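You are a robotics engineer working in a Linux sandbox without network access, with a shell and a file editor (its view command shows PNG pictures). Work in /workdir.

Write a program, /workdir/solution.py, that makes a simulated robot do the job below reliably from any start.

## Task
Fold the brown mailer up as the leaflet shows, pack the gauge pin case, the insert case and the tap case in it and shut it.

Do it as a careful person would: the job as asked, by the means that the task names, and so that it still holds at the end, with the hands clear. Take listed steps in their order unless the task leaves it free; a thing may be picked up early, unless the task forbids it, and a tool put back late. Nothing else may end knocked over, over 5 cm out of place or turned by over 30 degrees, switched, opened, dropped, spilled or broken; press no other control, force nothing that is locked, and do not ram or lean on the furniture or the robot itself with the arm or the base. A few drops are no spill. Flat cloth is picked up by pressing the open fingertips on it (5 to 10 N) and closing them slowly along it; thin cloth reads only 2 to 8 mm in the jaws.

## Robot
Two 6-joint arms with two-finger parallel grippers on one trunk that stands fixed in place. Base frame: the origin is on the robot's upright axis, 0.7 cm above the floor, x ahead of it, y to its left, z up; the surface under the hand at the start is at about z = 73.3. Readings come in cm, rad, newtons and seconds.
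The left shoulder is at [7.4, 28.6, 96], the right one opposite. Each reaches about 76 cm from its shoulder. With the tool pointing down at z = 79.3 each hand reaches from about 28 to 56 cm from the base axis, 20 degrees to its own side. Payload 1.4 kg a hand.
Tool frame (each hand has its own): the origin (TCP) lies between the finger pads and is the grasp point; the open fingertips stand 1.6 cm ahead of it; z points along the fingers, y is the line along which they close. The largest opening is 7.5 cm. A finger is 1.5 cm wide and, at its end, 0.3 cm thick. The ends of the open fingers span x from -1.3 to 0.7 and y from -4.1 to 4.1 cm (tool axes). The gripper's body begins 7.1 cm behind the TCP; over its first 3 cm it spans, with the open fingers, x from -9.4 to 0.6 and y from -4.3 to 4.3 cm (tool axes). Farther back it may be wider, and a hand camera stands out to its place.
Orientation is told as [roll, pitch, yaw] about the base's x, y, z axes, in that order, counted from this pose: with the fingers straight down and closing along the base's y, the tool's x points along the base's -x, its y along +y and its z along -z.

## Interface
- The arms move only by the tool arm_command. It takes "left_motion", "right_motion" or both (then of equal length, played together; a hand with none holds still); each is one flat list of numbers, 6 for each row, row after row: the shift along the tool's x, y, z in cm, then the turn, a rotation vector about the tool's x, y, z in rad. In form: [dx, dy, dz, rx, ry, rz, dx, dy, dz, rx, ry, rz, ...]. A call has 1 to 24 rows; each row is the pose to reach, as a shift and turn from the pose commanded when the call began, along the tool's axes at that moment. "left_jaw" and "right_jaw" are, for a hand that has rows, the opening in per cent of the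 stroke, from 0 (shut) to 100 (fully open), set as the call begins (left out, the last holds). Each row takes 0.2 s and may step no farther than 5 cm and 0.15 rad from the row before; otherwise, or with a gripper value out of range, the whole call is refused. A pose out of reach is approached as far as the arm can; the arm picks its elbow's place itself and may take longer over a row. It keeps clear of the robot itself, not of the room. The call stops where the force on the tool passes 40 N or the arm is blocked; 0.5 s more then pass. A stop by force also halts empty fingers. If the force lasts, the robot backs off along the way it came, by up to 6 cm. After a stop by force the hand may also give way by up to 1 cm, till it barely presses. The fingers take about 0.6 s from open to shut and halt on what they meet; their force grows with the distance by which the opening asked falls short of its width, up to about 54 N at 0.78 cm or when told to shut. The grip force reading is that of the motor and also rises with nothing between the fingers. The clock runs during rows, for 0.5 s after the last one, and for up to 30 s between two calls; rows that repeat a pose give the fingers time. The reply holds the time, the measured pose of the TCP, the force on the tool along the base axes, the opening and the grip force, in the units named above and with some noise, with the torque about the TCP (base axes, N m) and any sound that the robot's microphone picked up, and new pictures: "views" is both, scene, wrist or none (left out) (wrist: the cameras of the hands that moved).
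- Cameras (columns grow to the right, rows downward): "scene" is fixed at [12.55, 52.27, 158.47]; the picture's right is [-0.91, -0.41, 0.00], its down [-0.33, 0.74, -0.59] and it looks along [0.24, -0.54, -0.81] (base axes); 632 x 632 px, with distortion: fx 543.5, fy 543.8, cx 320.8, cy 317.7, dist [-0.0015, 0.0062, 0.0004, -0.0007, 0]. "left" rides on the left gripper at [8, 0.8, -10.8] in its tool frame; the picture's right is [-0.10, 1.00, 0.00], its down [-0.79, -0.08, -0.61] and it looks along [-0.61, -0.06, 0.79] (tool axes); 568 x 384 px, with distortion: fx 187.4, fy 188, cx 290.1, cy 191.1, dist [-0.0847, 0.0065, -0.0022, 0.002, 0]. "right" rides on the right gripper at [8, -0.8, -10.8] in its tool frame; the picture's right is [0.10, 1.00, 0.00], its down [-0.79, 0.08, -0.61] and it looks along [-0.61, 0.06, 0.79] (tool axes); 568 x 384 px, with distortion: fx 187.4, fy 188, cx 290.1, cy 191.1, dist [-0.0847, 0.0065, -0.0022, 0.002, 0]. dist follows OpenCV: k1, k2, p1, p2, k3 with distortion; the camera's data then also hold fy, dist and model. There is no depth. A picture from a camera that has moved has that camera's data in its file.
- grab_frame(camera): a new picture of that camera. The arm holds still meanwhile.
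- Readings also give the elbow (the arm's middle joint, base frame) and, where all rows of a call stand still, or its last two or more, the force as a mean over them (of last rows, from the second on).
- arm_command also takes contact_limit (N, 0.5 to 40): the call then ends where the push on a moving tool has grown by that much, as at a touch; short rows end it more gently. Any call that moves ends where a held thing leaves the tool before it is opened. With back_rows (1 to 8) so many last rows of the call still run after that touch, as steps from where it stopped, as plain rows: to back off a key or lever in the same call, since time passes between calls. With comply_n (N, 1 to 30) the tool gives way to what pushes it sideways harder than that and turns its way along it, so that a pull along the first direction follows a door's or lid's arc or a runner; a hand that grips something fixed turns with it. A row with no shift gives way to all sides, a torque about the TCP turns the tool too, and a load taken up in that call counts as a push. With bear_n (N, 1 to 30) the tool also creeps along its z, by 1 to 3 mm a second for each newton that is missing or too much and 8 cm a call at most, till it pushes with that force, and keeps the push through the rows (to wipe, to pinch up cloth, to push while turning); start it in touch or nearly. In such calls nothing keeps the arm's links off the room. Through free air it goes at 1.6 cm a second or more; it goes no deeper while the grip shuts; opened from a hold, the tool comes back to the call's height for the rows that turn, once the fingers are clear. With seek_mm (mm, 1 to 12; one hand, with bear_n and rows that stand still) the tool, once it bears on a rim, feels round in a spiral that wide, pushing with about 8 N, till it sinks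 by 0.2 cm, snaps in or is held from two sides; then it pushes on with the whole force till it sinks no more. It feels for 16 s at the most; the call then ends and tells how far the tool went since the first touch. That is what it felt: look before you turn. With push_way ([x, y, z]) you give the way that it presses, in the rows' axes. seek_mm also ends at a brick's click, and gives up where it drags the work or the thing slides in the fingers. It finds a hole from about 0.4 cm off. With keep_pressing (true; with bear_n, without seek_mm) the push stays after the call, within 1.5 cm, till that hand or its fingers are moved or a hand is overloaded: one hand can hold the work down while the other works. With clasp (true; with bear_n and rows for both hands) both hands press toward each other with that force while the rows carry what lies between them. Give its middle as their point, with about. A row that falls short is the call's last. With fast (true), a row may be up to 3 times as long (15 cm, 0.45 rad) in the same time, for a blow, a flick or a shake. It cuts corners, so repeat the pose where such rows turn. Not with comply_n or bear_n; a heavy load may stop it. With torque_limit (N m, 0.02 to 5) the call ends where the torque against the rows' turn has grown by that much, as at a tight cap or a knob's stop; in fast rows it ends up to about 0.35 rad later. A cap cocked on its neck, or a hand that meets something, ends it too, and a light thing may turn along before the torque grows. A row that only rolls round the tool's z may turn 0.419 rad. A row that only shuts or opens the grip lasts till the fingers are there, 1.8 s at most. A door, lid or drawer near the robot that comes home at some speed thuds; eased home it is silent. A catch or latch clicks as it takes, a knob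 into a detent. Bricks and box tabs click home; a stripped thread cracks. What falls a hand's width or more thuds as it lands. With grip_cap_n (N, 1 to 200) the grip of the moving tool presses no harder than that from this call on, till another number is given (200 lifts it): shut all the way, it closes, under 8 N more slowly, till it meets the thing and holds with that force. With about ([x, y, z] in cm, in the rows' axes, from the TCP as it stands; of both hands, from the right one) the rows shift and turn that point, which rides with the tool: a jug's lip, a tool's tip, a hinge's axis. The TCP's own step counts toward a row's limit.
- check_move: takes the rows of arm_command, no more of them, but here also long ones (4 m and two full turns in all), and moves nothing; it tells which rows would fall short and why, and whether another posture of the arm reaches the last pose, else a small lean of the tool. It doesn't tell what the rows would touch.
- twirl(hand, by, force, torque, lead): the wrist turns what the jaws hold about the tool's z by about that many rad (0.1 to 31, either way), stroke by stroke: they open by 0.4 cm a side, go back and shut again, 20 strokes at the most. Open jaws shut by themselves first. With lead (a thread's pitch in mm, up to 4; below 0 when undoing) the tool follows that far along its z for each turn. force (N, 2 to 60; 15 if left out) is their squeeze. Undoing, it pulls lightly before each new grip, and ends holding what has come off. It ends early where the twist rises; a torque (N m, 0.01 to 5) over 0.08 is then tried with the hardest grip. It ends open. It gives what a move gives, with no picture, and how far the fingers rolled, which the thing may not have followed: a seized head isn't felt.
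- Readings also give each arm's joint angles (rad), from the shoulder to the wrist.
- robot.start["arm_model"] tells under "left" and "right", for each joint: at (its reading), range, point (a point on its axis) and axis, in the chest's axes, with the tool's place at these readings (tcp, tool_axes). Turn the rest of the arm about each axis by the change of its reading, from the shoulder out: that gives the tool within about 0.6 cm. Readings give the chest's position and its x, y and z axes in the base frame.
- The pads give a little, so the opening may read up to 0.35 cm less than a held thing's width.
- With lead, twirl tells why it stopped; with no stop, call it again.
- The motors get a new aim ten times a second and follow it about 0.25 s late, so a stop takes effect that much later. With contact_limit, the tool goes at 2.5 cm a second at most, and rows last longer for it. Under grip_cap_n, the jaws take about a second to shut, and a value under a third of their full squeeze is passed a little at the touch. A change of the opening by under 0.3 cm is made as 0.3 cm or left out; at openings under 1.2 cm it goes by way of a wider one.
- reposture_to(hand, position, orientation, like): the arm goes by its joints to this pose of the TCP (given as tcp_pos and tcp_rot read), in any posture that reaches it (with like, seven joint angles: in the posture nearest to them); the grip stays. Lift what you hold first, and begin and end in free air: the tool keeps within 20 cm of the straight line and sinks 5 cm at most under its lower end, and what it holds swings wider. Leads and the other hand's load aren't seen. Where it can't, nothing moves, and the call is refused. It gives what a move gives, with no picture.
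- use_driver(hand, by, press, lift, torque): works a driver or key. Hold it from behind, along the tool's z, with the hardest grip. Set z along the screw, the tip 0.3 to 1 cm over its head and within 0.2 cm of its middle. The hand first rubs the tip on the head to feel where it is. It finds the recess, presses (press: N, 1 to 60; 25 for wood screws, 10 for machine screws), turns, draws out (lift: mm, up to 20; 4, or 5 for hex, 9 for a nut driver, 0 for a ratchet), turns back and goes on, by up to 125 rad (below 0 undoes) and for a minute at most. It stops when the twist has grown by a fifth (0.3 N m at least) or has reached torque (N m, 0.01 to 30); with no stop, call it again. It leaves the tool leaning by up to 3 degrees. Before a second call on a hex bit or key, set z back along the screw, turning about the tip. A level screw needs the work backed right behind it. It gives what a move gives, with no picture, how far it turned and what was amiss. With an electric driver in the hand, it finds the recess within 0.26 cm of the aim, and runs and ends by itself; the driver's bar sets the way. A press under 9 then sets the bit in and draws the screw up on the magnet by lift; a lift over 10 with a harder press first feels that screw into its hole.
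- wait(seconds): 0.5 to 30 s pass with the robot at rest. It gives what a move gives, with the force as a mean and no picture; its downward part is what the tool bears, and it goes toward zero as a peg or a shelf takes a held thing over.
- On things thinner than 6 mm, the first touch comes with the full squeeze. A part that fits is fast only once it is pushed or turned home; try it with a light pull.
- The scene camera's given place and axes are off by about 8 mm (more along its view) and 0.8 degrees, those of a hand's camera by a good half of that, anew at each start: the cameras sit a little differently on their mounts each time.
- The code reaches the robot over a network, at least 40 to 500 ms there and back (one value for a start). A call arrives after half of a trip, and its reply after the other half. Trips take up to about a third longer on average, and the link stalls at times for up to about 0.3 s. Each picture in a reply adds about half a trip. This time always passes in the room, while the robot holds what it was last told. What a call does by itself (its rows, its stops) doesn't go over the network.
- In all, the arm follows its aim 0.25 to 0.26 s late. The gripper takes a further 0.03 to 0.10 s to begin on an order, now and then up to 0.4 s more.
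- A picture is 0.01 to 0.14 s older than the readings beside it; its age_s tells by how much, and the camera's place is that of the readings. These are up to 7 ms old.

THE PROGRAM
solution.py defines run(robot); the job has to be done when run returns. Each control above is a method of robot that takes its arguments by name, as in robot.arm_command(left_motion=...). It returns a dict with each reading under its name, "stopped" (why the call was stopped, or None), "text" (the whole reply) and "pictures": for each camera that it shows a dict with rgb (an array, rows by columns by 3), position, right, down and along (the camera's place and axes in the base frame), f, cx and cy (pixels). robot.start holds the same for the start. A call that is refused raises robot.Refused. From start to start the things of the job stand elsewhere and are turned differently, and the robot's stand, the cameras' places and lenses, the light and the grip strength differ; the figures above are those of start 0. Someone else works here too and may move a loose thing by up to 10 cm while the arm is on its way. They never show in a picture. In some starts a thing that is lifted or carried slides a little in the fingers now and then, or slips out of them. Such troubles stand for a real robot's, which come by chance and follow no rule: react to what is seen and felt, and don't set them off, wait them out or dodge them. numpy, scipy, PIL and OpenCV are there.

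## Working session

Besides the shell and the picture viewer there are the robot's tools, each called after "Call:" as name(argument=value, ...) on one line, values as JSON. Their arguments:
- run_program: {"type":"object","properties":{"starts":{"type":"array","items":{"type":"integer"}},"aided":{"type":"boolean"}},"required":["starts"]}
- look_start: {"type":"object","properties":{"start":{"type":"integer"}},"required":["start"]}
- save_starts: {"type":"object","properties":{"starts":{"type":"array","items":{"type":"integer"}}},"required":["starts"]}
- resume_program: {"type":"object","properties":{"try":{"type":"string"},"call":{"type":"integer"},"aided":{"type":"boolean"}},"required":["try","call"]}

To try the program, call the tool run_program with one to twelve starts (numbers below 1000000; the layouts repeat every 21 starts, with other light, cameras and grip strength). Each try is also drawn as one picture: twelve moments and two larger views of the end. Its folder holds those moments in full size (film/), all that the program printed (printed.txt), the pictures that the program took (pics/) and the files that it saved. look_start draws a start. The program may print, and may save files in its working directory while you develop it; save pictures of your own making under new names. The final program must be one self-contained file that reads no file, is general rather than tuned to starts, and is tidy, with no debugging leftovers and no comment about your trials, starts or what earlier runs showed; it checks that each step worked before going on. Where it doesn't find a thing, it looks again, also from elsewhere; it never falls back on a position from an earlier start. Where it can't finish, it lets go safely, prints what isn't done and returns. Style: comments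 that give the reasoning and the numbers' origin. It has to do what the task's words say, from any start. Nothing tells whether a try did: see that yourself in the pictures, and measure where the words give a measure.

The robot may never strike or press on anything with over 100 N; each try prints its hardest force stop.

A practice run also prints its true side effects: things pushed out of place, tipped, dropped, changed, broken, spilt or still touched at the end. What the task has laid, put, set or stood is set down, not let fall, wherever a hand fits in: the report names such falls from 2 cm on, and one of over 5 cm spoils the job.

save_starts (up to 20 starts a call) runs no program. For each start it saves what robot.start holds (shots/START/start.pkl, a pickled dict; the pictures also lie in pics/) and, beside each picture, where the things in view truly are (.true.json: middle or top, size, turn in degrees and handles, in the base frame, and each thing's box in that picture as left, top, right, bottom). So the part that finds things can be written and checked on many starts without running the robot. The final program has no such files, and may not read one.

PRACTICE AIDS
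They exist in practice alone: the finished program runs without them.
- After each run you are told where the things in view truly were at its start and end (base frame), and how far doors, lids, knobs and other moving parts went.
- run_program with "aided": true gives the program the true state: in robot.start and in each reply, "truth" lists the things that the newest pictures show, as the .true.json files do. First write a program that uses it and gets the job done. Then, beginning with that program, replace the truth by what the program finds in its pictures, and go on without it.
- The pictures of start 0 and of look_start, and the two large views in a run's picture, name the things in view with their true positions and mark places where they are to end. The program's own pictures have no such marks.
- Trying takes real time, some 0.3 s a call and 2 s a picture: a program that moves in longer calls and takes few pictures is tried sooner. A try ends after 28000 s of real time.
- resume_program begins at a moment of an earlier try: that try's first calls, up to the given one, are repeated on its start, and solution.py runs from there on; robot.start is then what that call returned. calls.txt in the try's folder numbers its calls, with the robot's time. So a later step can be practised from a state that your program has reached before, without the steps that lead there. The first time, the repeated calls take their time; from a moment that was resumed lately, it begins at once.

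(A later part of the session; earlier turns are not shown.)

View /workdir/tmp/scene_0.png

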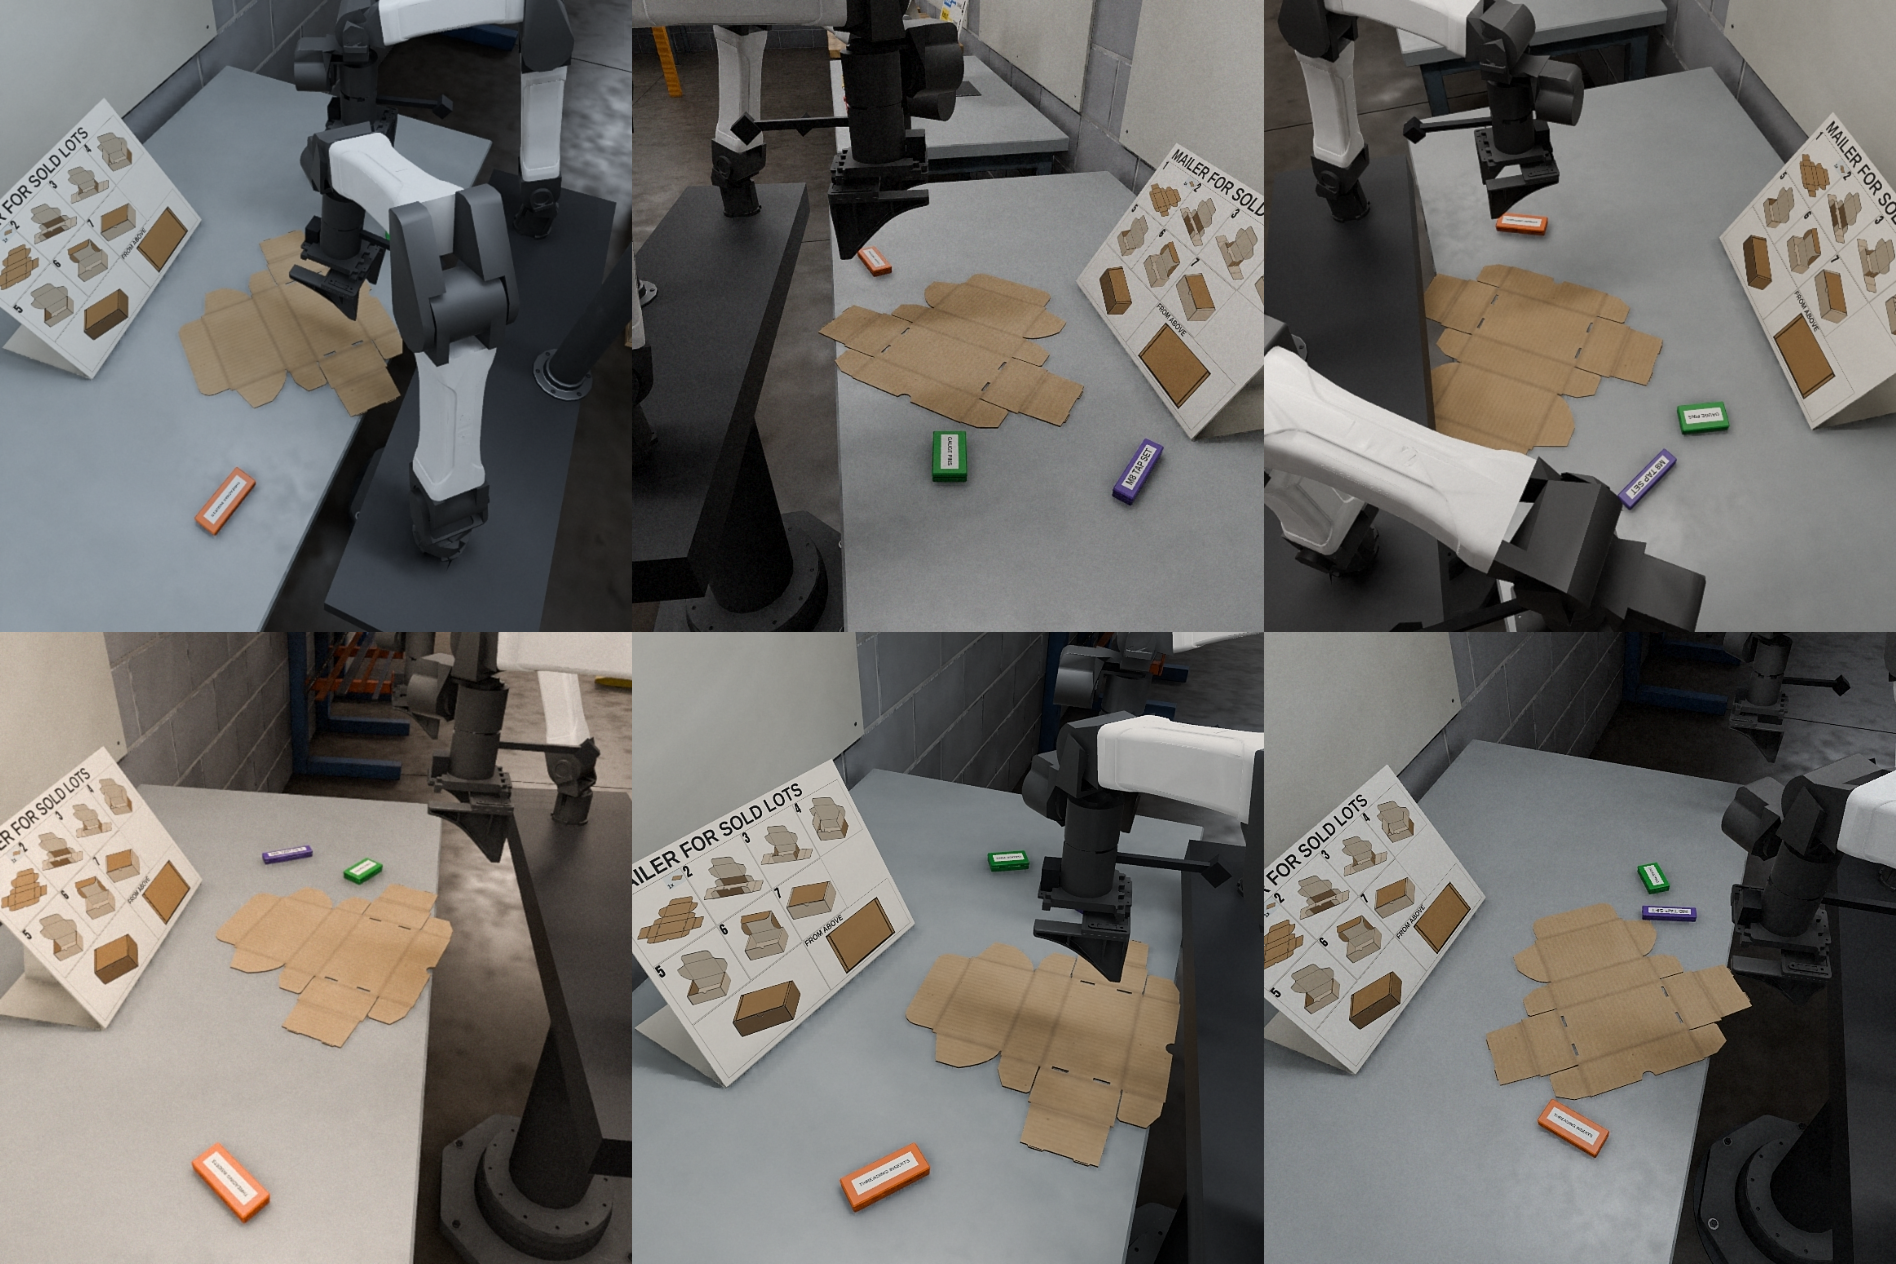

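View /workdir/tmp/scene_6.png

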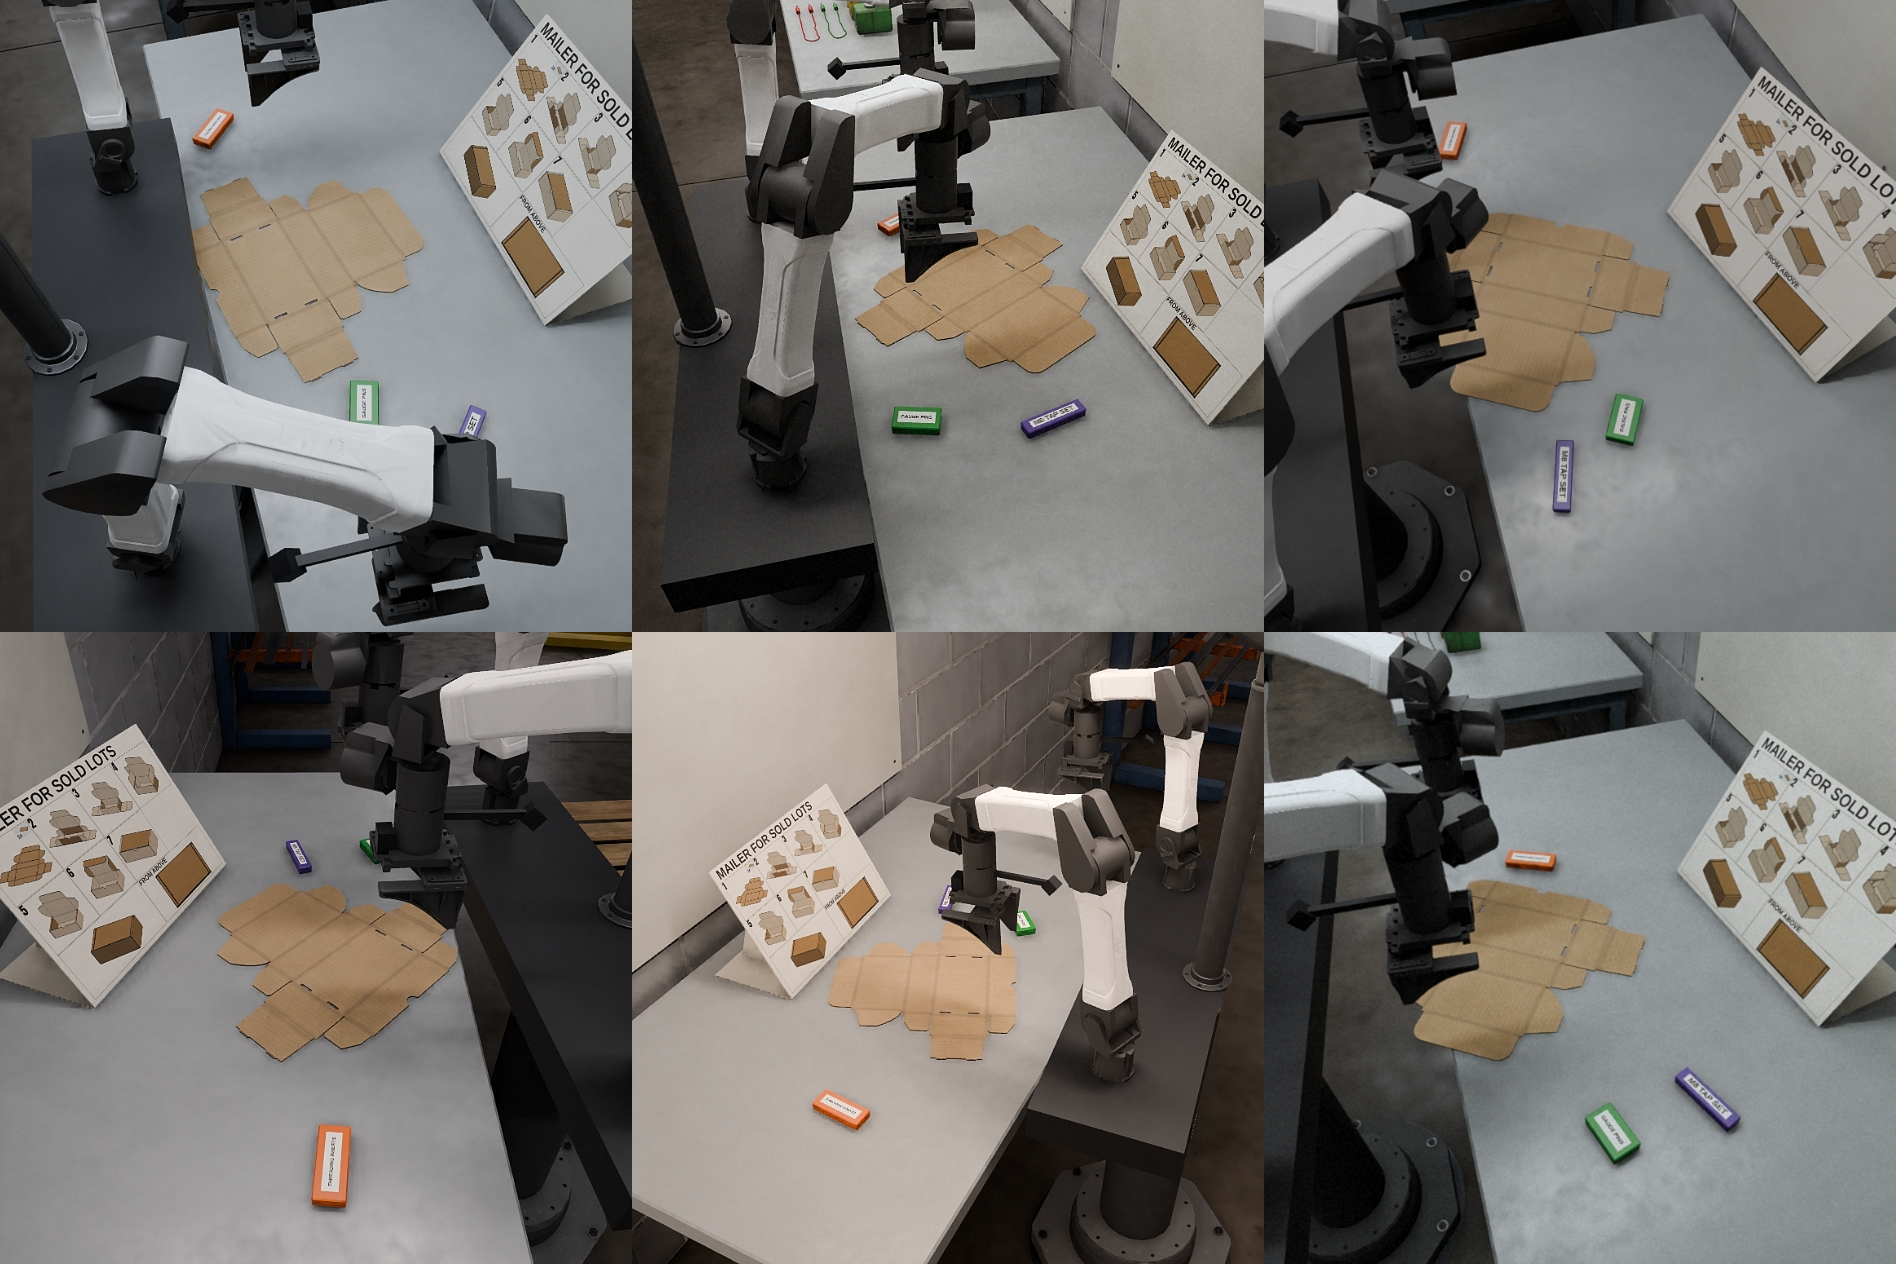

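View /workdir/tmp/scene_12.png

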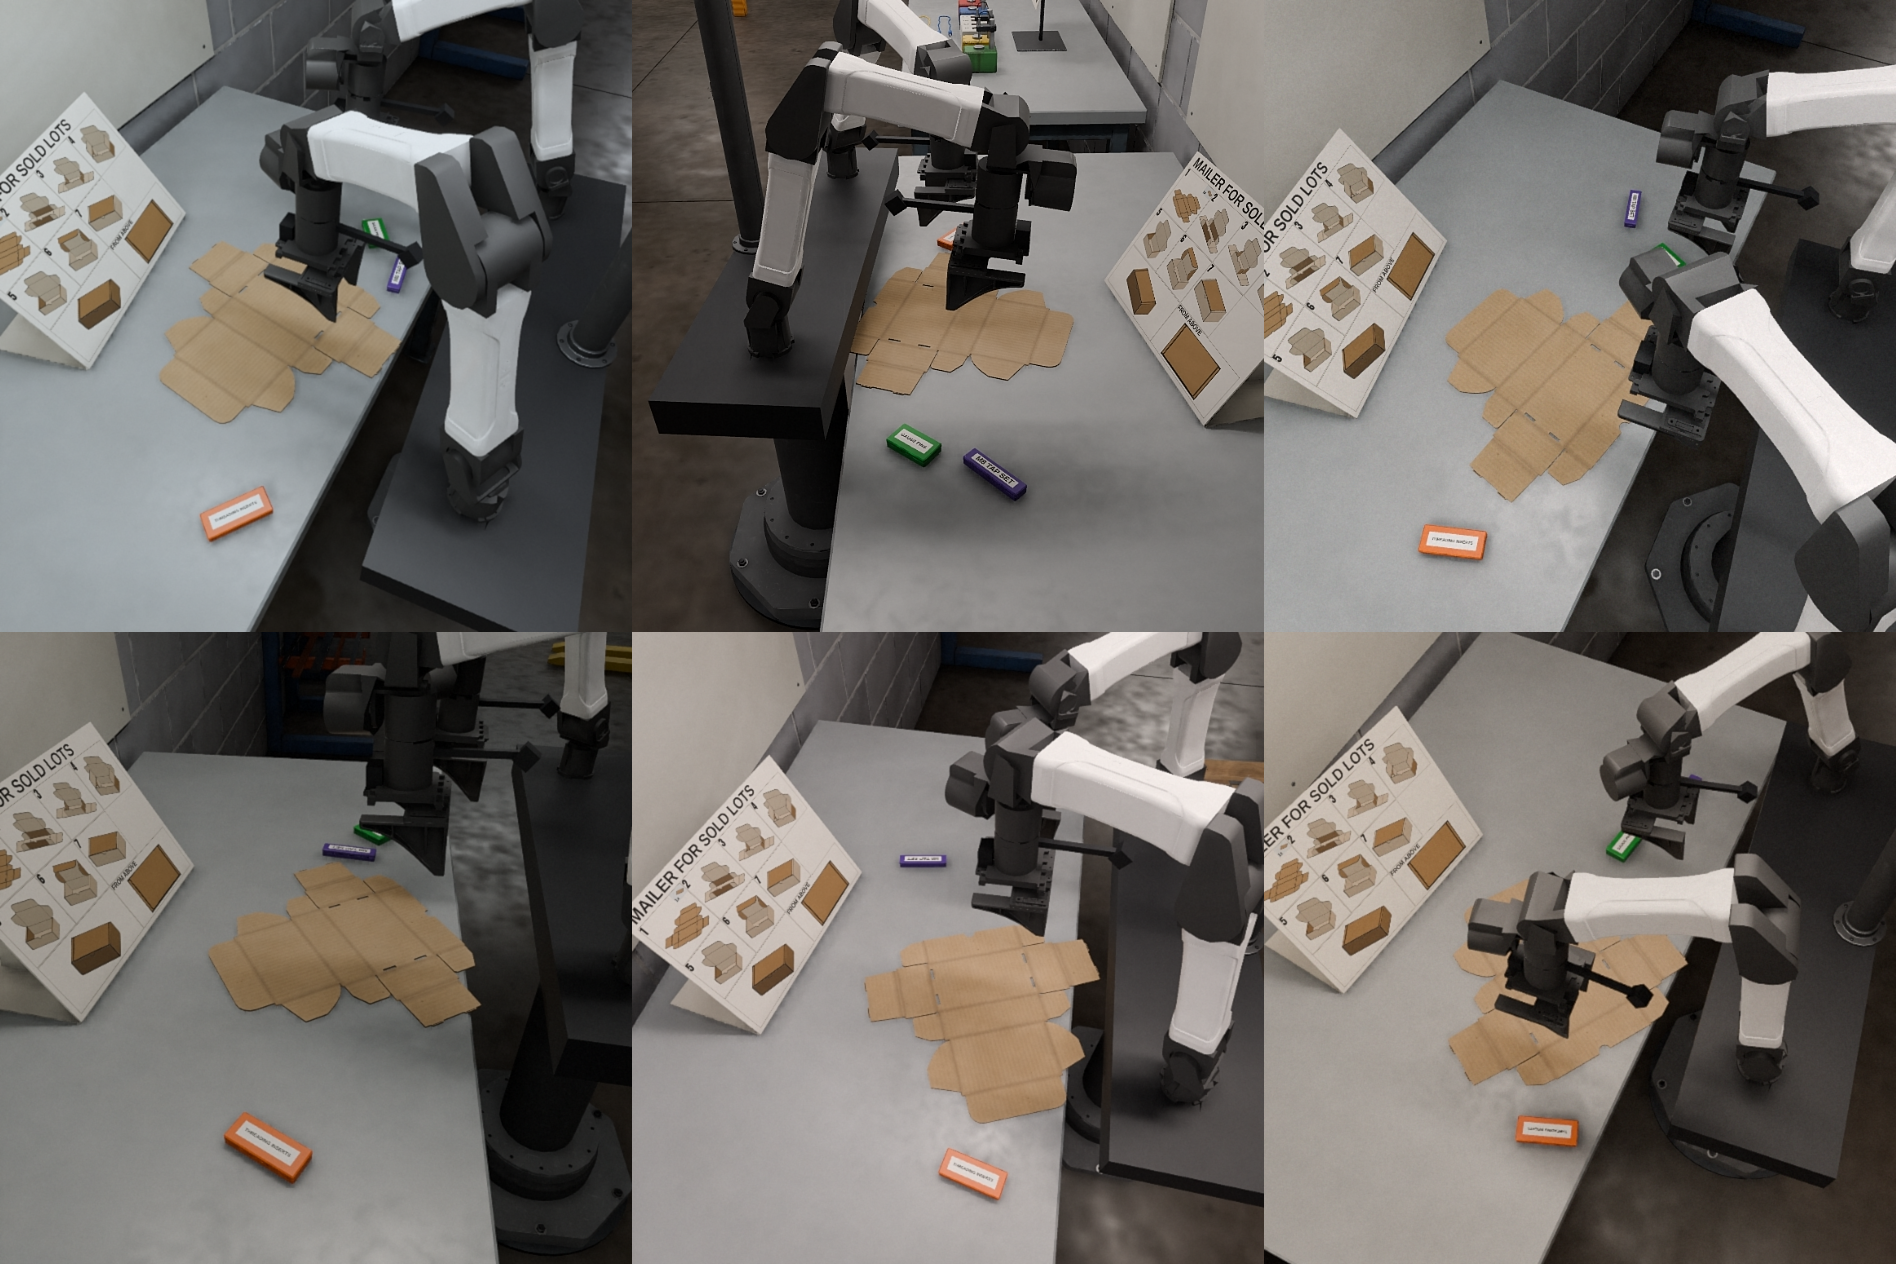

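View /workdir/tmp/scene_18.png

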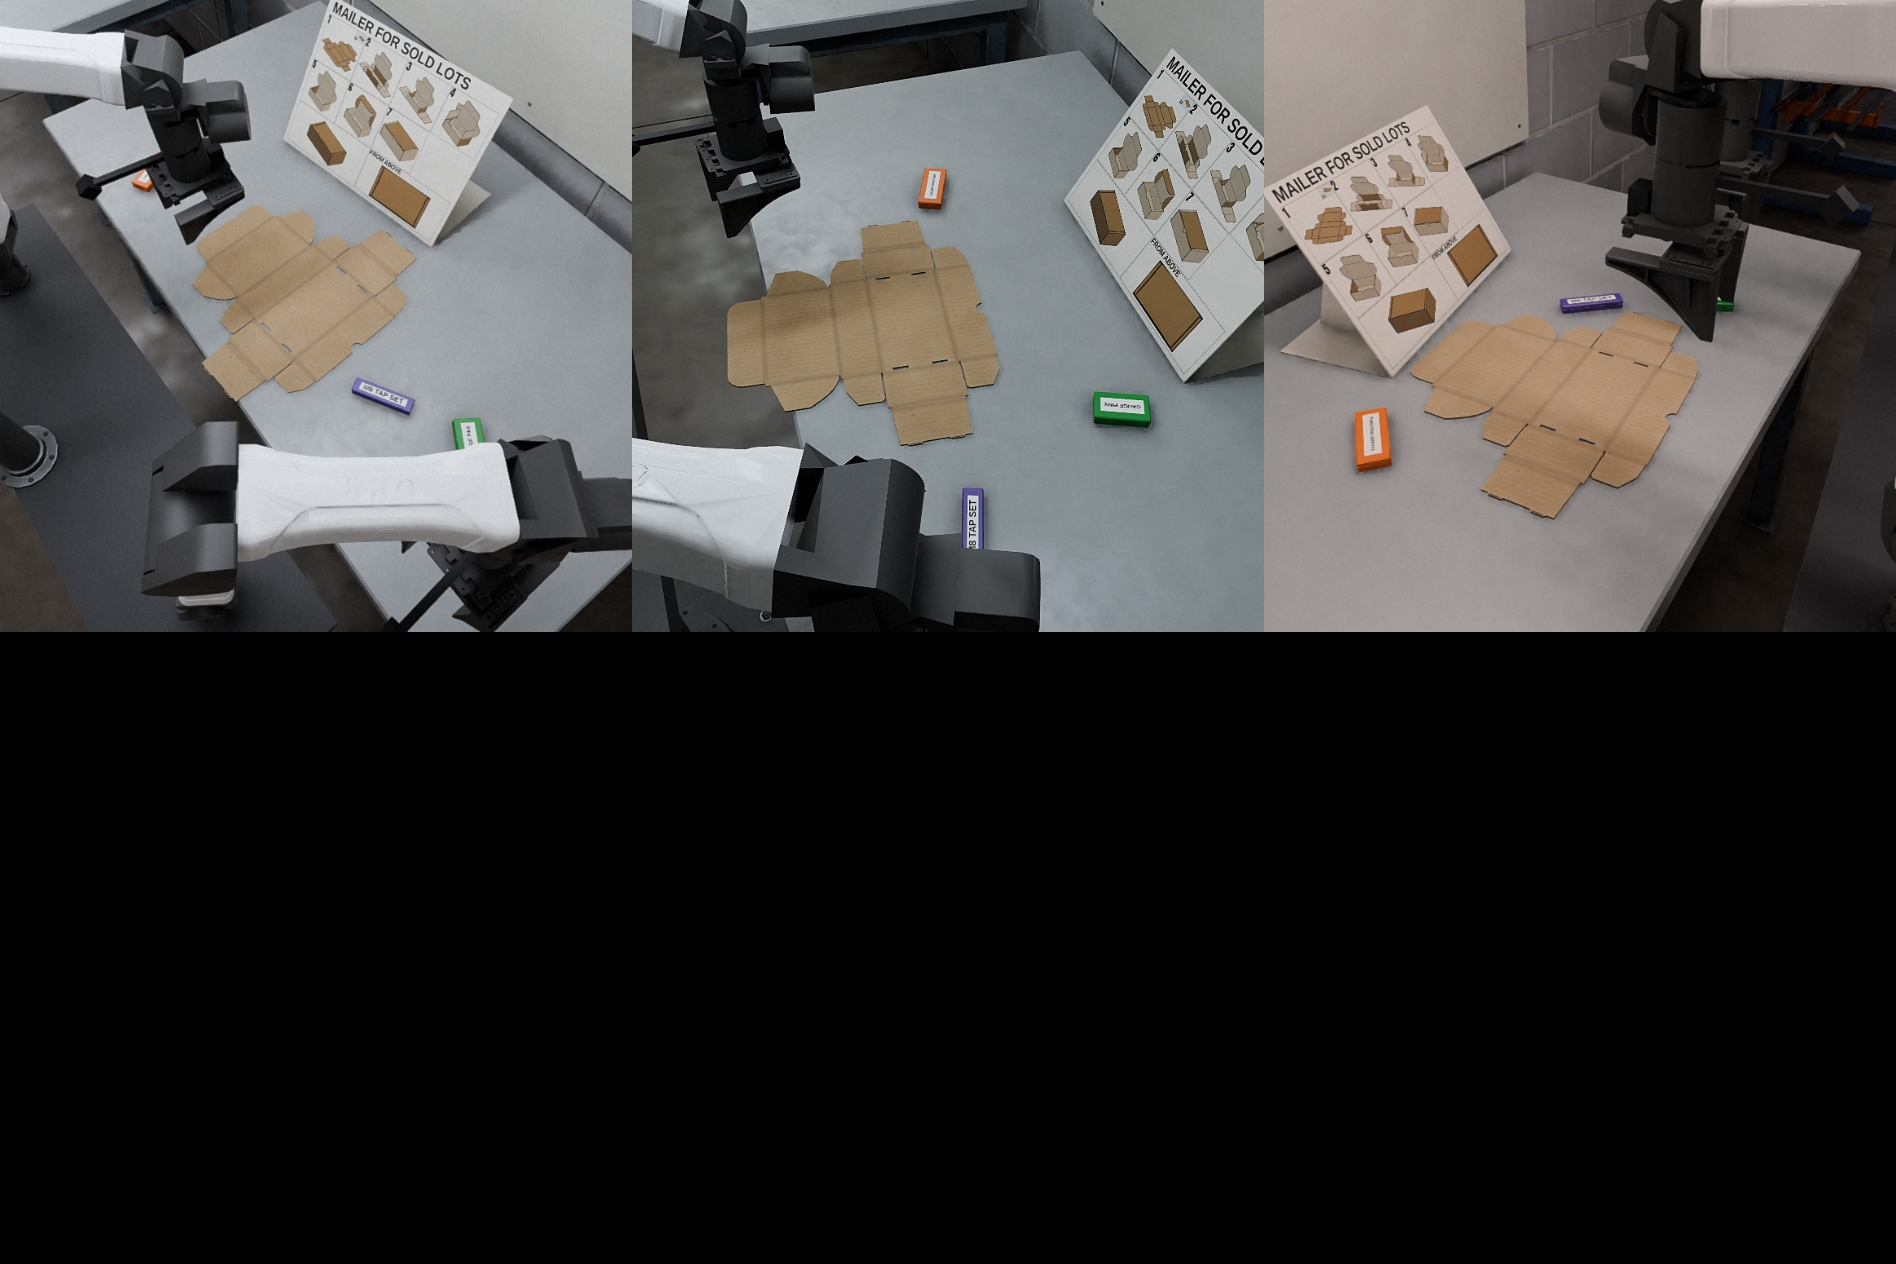

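```bash
cd /workdir; python3 -c "
from PIL import Image
import pickle, cv2, numpy as np
d=pickle.load(open('shots/4/start.pkl','rb'))
im=d['pictures']['scene']['rgb']
src=np.float32([[-45,240],[197,126],[282,293],[93,453]])
dst=np.float32([[0,0],[1400,0],[1400,1000],[0,1000]])
H=cv2.getPerspectiveTransform(src,dst)
Image.fromarray(cv2.warpPerspective(im,H,(1400,1000),flags=cv2.INTER_CUBIC)).save('tmp/leaf.png')
"
```

```text
(no output)
```

View /workdir/tmp/leaf.png

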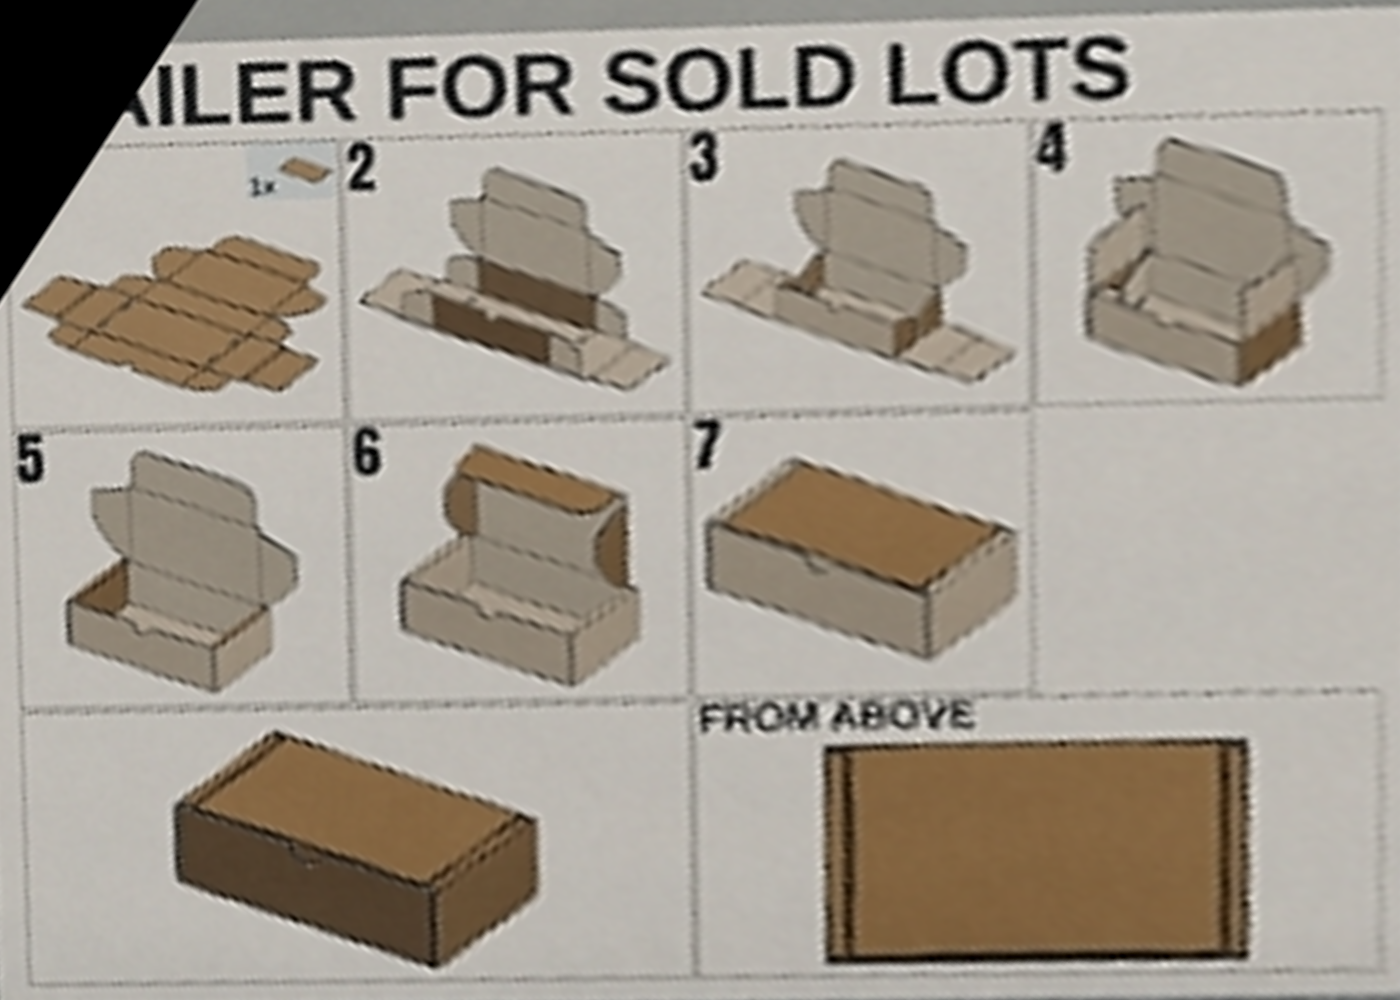

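```bash
cd /workdir; python3 - <<'E'
import json, numpy as np, collections, pickle
acc=collections.defaultdict(list)
for i in range(21):
    T={}
    for c in ['scene','left','right']:
        for t in json.load(open(f'/workdir/shots/{i}/pics/000_{c}.true.json'))['things']:
            T[t['name']]=t
    m=T['brown mailer']; c=np.array(m['centre']); a=np.radians(m['yaw'])
    R=np.array([[np.cos(a),-np.sin(a),0],[np.sin(a),np.cos(a),0],[0,0,1]])
    for n,t in T.items():
        if 'moves' in t:
            h=R.T@(np.array(t['handles'][0])-c) if 'handles' in t else np.zeros(3)
            acc[n].append(np.r_[R.T@(np.array(t['centre'])-c),R.T@(np.array(t['pivot'])-c),R.T@np.array(t['axis']),h,t['shut_open']])
np.set_printoptions(precision=2,suppress=True,linewidth=200)
for n,v in sorted(acc.items()):
    print(n[13:].ljust(18),len(v),np.mean(v,0))
for i in range(21):
    d=pickle.load(open(f'shots/{i}/start.pkl','rb'))
    p=d['pictures']
    print(i,d['left_tcp_pos'],d['right_tcp_pos'],d['chest position'],p['scene']['position'],p['scene']['f'],p['left']['f'],p['right']['f'],p['left']['rgb'].shape,d['arm_model']['left']['point'][0],d['arm_model']['right']['point'][0])
E
```

```text
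back wall          19 [ 0.01  8.31  0.    0.01  5.4   0.    1.   -0.    0.    0.    0.    0.   90.    0.  ]
front wall         20 [-0.02 -8.27  0.   -0.01 -5.4   0.   -1.    0.    0.    0.    0.    0.   90.    0.  ]
left back ear      12 [-11.84   8.18   0.    -9.48   8.39   0.     0.     1.     0.   -13.67   7.81   0.    90.     0.  ]
left front ear     18 [-11.87  -8.15   0.    -9.5   -8.37   0.     0.     1.     0.   -13.69  -7.76   0.    90.     0.  ]
left inner wall    14 [-19.17   0.02   0.   -16.3    0.02   0.     0.     1.     0.   -21.22   0.04   0.    90.     0.  ]
left lid wing      11 [-10.78  16.52   0.    -8.66  16.3    0.     0.     1.     0.   -12.77  17.63   0.    90.     0.  ]
left outer wall    18 [-12.75  -0.     0.    -9.83   0.     0.     0.     1.     0.     0.     0.     0.    90.     0.  ]
left wall top      16 [-15.99   0.02   0.   -15.62   0.01   0.     0.     1.     0.     0.     0.     0.    90.     0.  ]
lid                12 [ 0.05 16.44  0.    0.02 11.19  0.    1.   -0.    0.    0.    0.    0.   90.    0.  ]
right back ear     14 [11.87  8.14  0.    9.51  8.34  0.   -0.   -1.    0.   13.71  7.72  0.   90.    0.  ]
right front ear    16 [11.85 -8.18  0.    9.48 -8.41  0.   -0.   -1.    0.   13.68 -7.8   0.   90.    0.  ]
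right inner wall   12 [19.16 -0.04  0.   16.3  -0.03  0.   -0.   -1.    0.   21.25 -0.05  0.   90.    0.  ]
right lid wing     10 [10.87 16.48  0.    8.75 16.27  0.   -0.   -1.    0.   12.85 17.57  0.   90.    0.  ]
right outer wall   16 [12.75 -0.01  0.    9.82 -0.01  0.   -0.   -1.    0.    0.    0.    0.   90.    0.  ]
right wall top     14 [15.99 -0.02  0.   15.63 -0.03  0.   -0.   -1.    0.    0.    0.    0.   90.    0.  ]
tuck flap          9 [ 0.09 24.21  0.    0.08 21.68  0.    1.   -0.    0.    0.08 25.98  0.   90.    0.  ]
0 [27.04, 4.0, 94.53] [33.36, -20.73, 97.43] [-0.0, -0.01, 96.02] [ 12.55  52.27 158.47] 543.5 187.4 187.4 (384, 568, 3) [6.0, 30.0, -4.09] [6.0, -30.0, -4.09]
1 [31.14, 12.56, 94.37] [29.98, -14.11, 102.09] [0.0, -0.01, 96.0] [ 36.63 -74.53 131.29] 572.6 187.4 187.4 (384, 568, 3) [6.0, 30.0, -4.09] [6.0, -30.0, -4.09]
2 [30.56, 13.44, 98.84] [26.61, -46.14, 98.52] [-0.01, -0.01, 96.01] [ 28.8  -57.66 161.87] 611.1 187.4 187.4 (384, 568, 3) [6.0, 30.0, -4.09] [6.0, -30.0, -4.09]
3 [25.83, 8.24, 101.25] [31.91, -52.84, 95.23] [0.0, 0.0, 96.01] [ 39.64  84.72 140.98] 630.0 187.4 187.4 (384, 568, 3) [6.0, 30.0, -4.09] [6.0, -30.0, -4.09]
4 [27.21, -0.07, 95.42] [27.8, -27.93, 97.94] [0.01, -0.02, 96.0] [ 31.62  62.95 144.15] 662.8 187.4 187.4 (384, 568, 3) [6.0, 30.0, -4.09] [6.0, -30.0, -4.09]
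5 [26.43, 7.07, 99.2] [30.47, -54.92, 94.56] [0.03, -0.01, 96.01] [ 40.1   53.03 151.6 ] 552.2 187.4 187.4 (384, 568, 3) [6.0, 30.0, -4.09] [6.0, -30.0, -4.09]
6 [30.21, 29.87, 101.48] [29.78, -40.02, 95.06] [0.02, 0.0, 96.0] [ 21.89 -50.47 164.93] 641.0 187.4 187.4 (384, 568, 3) [6.0, 30.0, -4.09] [6.0, -30.0, -4.09]
7 [30.54, 24.86, 101.74] [26.94, -4.17, 98.01] [-0.01, 0.01, 96.0] [ 16.68 -93.15 163.91] 764.7 187.4 187.4 (384, 568, 3) [6.0, 30.0, -4.09] [6.0, -30.0, -4.09]
8 [28.05, 27.7, 95.99] [26.91, -1.58, 96.13] [0.0, 0.0, 95.98] [ 37.99 -45.97 164.46] 629.3 187.4 187.4 (384, 568, 3) [6.0, 30.0, -4.09] [6.0, -30.0, -4.09]
9 [26.57, 6.49, 95.83] [28.13, -17.89, 101.2] [0.01, -0.02, 96.01] [ 48.94  68.69 142.77] 619.4 187.4 187.4 (384, 568, 3) [6.0, 30.0, -4.09] [6.0, -30.0, -4.09]
10 [29.54, 15.35, 97.25] [27.12, -44.82, 97.34] [-0.01, -0.01, 96.0] [ -8.19 132.11 184.61] 852.9 187.4 187.4 (384, 568, 3) [6.0, 30.0, -4.09] [6.0, -30.0, -4.09]
11 [35.34, 17.6, 95.08] [31.4, -10.46, 95.14] [-0.01, 0.0, 96.01] [ 43.04 -63.08 151.12] 602.2 187.4 187.4 (384, 568, 3) [6.0, 30.0, -4.09] [6.0, -30.0, -4.09]
12 [30.77, 12.32, 95.17] [35.12, -17.5, 95.14] [-0.02, 0.03, 96.0] [ 12.71  63.46 157.19] 561.7 187.4 187.4 (384, 568, 3) [6.0, 30.0, -4.09] [6.0, -30.0, -4.09]
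13 [27.21, -0.0, 94.4] [34.11, -30.56, 97.98] [-0.0, -0.01, 96.0] [  39.7  -118.2   155.89] 755.1 187.4 187.4 (384, 568, 3) [6.0, 30.0, -4.09] [6.0, -30.0, -4.09]
14 [26.3, 6.29, 101.11] [29.32, -26.34, 97.47] [0.0, 0.0, 95.99] [ 30.17  38.55 167.07] 558.8 187.4 187.4 (384, 568, 3) [6.0, 30.0, -4.09] [6.0, -30.0, -4.09]
15 [31.93, 23.45, 96.6] [26.91, -3.04, 94.1] [-0.0, 0.01, 96.01] [ 35.    93.73 137.85] 613.1 187.4 187.4 (384, 568, 3) [6.0, 30.0, -4.09] [6.0, -30.0, -4.09]
16 [30.26, 14.08, 101.87] [30.99, -11.82, 95.67] [-0.01, -0.02, 96.0] [ 33.55  65.22 161.48] 530.5 187.4 187.4 (384, 568, 3) [6.0, 30.0, -4.09] [6.0, -30.0, -4.09]
17 [33.98, 35.0, 96.53] [26.9, -1.02, 94.41] [0.01, -0.01, 95.98] [ 18.66  76.71 193.17] 745.2 187.4 187.4 (384, 568, 3) [6.0, 30.0, -4.09] [6.0, -30.0, -4.09]
18 [30.89, 12.85, 98.78] [25.74, -47.46, 100.45] [-0.01, -0.01, 96.01] [ 11.1  -46.17 168.95] 593.4 187.4 187.4 (384, 568, 3) [6.0, 30.0, -4.09] [6.0, -30.0, -4.09]
19 [32.48, 22.4, 94.04] [28.21, -43.66, 99.6] [-0.0, -0.01, 96.0] [ 29.41 -62.18 159.23] 778.1 187.4 187.4 (384, 568, 3) [6.0, 30.0, -4.09] [6.0, -30.0, -4.09]
20 [29.76, 15.31, 100.56] [35.32, -17.31, 95.08] [0.01, -0.02, 96.01] [ 16.87  70.46 134.94] 677.0 187.4 187.4 (384, 568, 3) [6.0, 30.0, -4.09] [6.0, -30.0, -4.09]
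```

```bash
cd /workdir; mkdir -p dev; cat > dev/common.py <<'E'
import json, pickle, numpy as np, cv2
from PIL import Image
np.set_printoptions(precision=2,suppress=True,linewidth=200)
def load(i):
    d=pickle.load(open(f'/workdir/shots/{i}/start.pkl','rb'))
    T={}
    for c in ['scene','left','right']:
        for t in json.load(open(f'/workdir/shots/{i}/pics/000_{c}.true.json'))['things']:
            T[t['name']]=t
    return d,T
def project(cam,P):
    P=np.asarray(P,float)
    R=np.array([cam['right'],cam['down'],cam['along']],float)
    q=(P-np.asarray(cam['position']))@R.T
    x=q[...,0]/q[...,2]; y=q[...,1]/q[...,2]
    k1,k2,p1,p2,k3=cam['dist']; r2=x*x+y*y
    s=1+k1*r2+k2*r2*r2+k3*r2**3
    xd=x*s+2*p1*x*y+p2*(r2+2*x*x); yd=y*s+p1*(r2+2*y*y)+2*p2*x*y
    return np.stack([cam['f']*xd+cam['cx'],cam['fy']*yd+cam['cy']],-1)
def Rz(a):
    return np.array([[np.cos(a),-np.sin(a),0],[np.sin(a),np.cos(a),0],[0,0,1]])
E
cat > dev/outline.py <<'E'
from common import *
S=25
xs=np.arange(-25,25,1/S); ys=np.arange(29,-14,-1/S)
X,Y=np.meshgrid(xs,ys)
ims=[]
for i in [19,1,3,5,15,16,20,18,9,6]:
    d,T=load(i); m=T['brown mailer']
    P=np.stack([X,Y,np.full_like(X,0.15)],-1)@Rz(np.radians(m['yaw'])).T+np.array(m['centre'])
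    cam=d['pictures']['scene']
    uv=project(cam,P).astype(np.float32)
    ims.append(cv2.remap(cam['rgb'],uv[...,0],uv[...,1],cv2.INTER_CUBIC))
def feat(im):
    f=im.astype(np.float32)+5
    g=(f[...,0]-f[...,2])/f.sum(-1)
    return cv2.GaussianBlur(g,(0,0),3)
Ws=[]
for im in ims:
    W=np.eye(2,3,dtype=np.float32)
    for s in (15,5,1):
        a=cv2.resize(cv2.GaussianBlur(feat(ims[0]),(0,0),s),None,fx=.25,fy=.25,interpolation=cv2.INTER_AREA); b=cv2.resize(cv2.GaussianBlur(feat(im),(0,0),s),None,fx=.25,fy=.25,interpolation=cv2.INTER_AREA)
        _,W=cv2.findTransformECC(a,b,W,cv2.MOTION_AFFINE,(3,100,1e-6))
    W=W.copy(); W[:,2]*=4
    print(W.ravel()); Ws.append(np.vstack([W,[0,0,1]]))
M=np.linalg.inv(np.mean(Ws,0))
out=[cv2.warpAffine(im,(W@M)[:2],im.shape[1::-1],flags=cv2.INTER_CUBIC|cv2.WARP_INVERSE_MAP).astype(float) for im,W in zip(ims,Ws)]
out=[o/o[600:800,500:700].mean((0,1))*[190,150,110] for o in out]
av=np.clip(np.median(out,0),0,255).astype(np.uint8)
Image.fromarray(av).save('../tmp/outline_raw.png')
g=av.copy()
for x in range(-25,26):
    for y in range(-14,30):
        cv2.circle(g,(int((x+25)*S),int((29-y)*S)),2 if x%5==0 and y%5==0 else 1,(0,0,255) if x%5==0 and y%5==0 else (255,255,255),-1)
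Image.fromarray(g).save('../tmp/outline.png')
E
cd dev; python3 outline.py
```

```text
[ 1.  0. -0. -0.  1.  0.]
[ 0.95 -0.04 46.64  0.02  0.99 48.  ]
[  0.97   0.02 -31.53   0.01   0.98  80.33]
[  1.01   0.01  -1.6    0.01   1.01 -18.07]
[ 1.03 -0.02 11.22  0.02  1.03 31.96]
[  1.02  -0.   -25.82   0.01   1.01  75.09]
[ 0.97 -0.07 53.61 -0.03  0.98  9.43]
[ 1.   -0.01 -7.72  0.01  1.   41.1 ]
[ 0.97 -0.02 13.39  0.01  0.98 58.72]
[ 0.98  0.01 13.74 -0.01  0.98 68.37]
```

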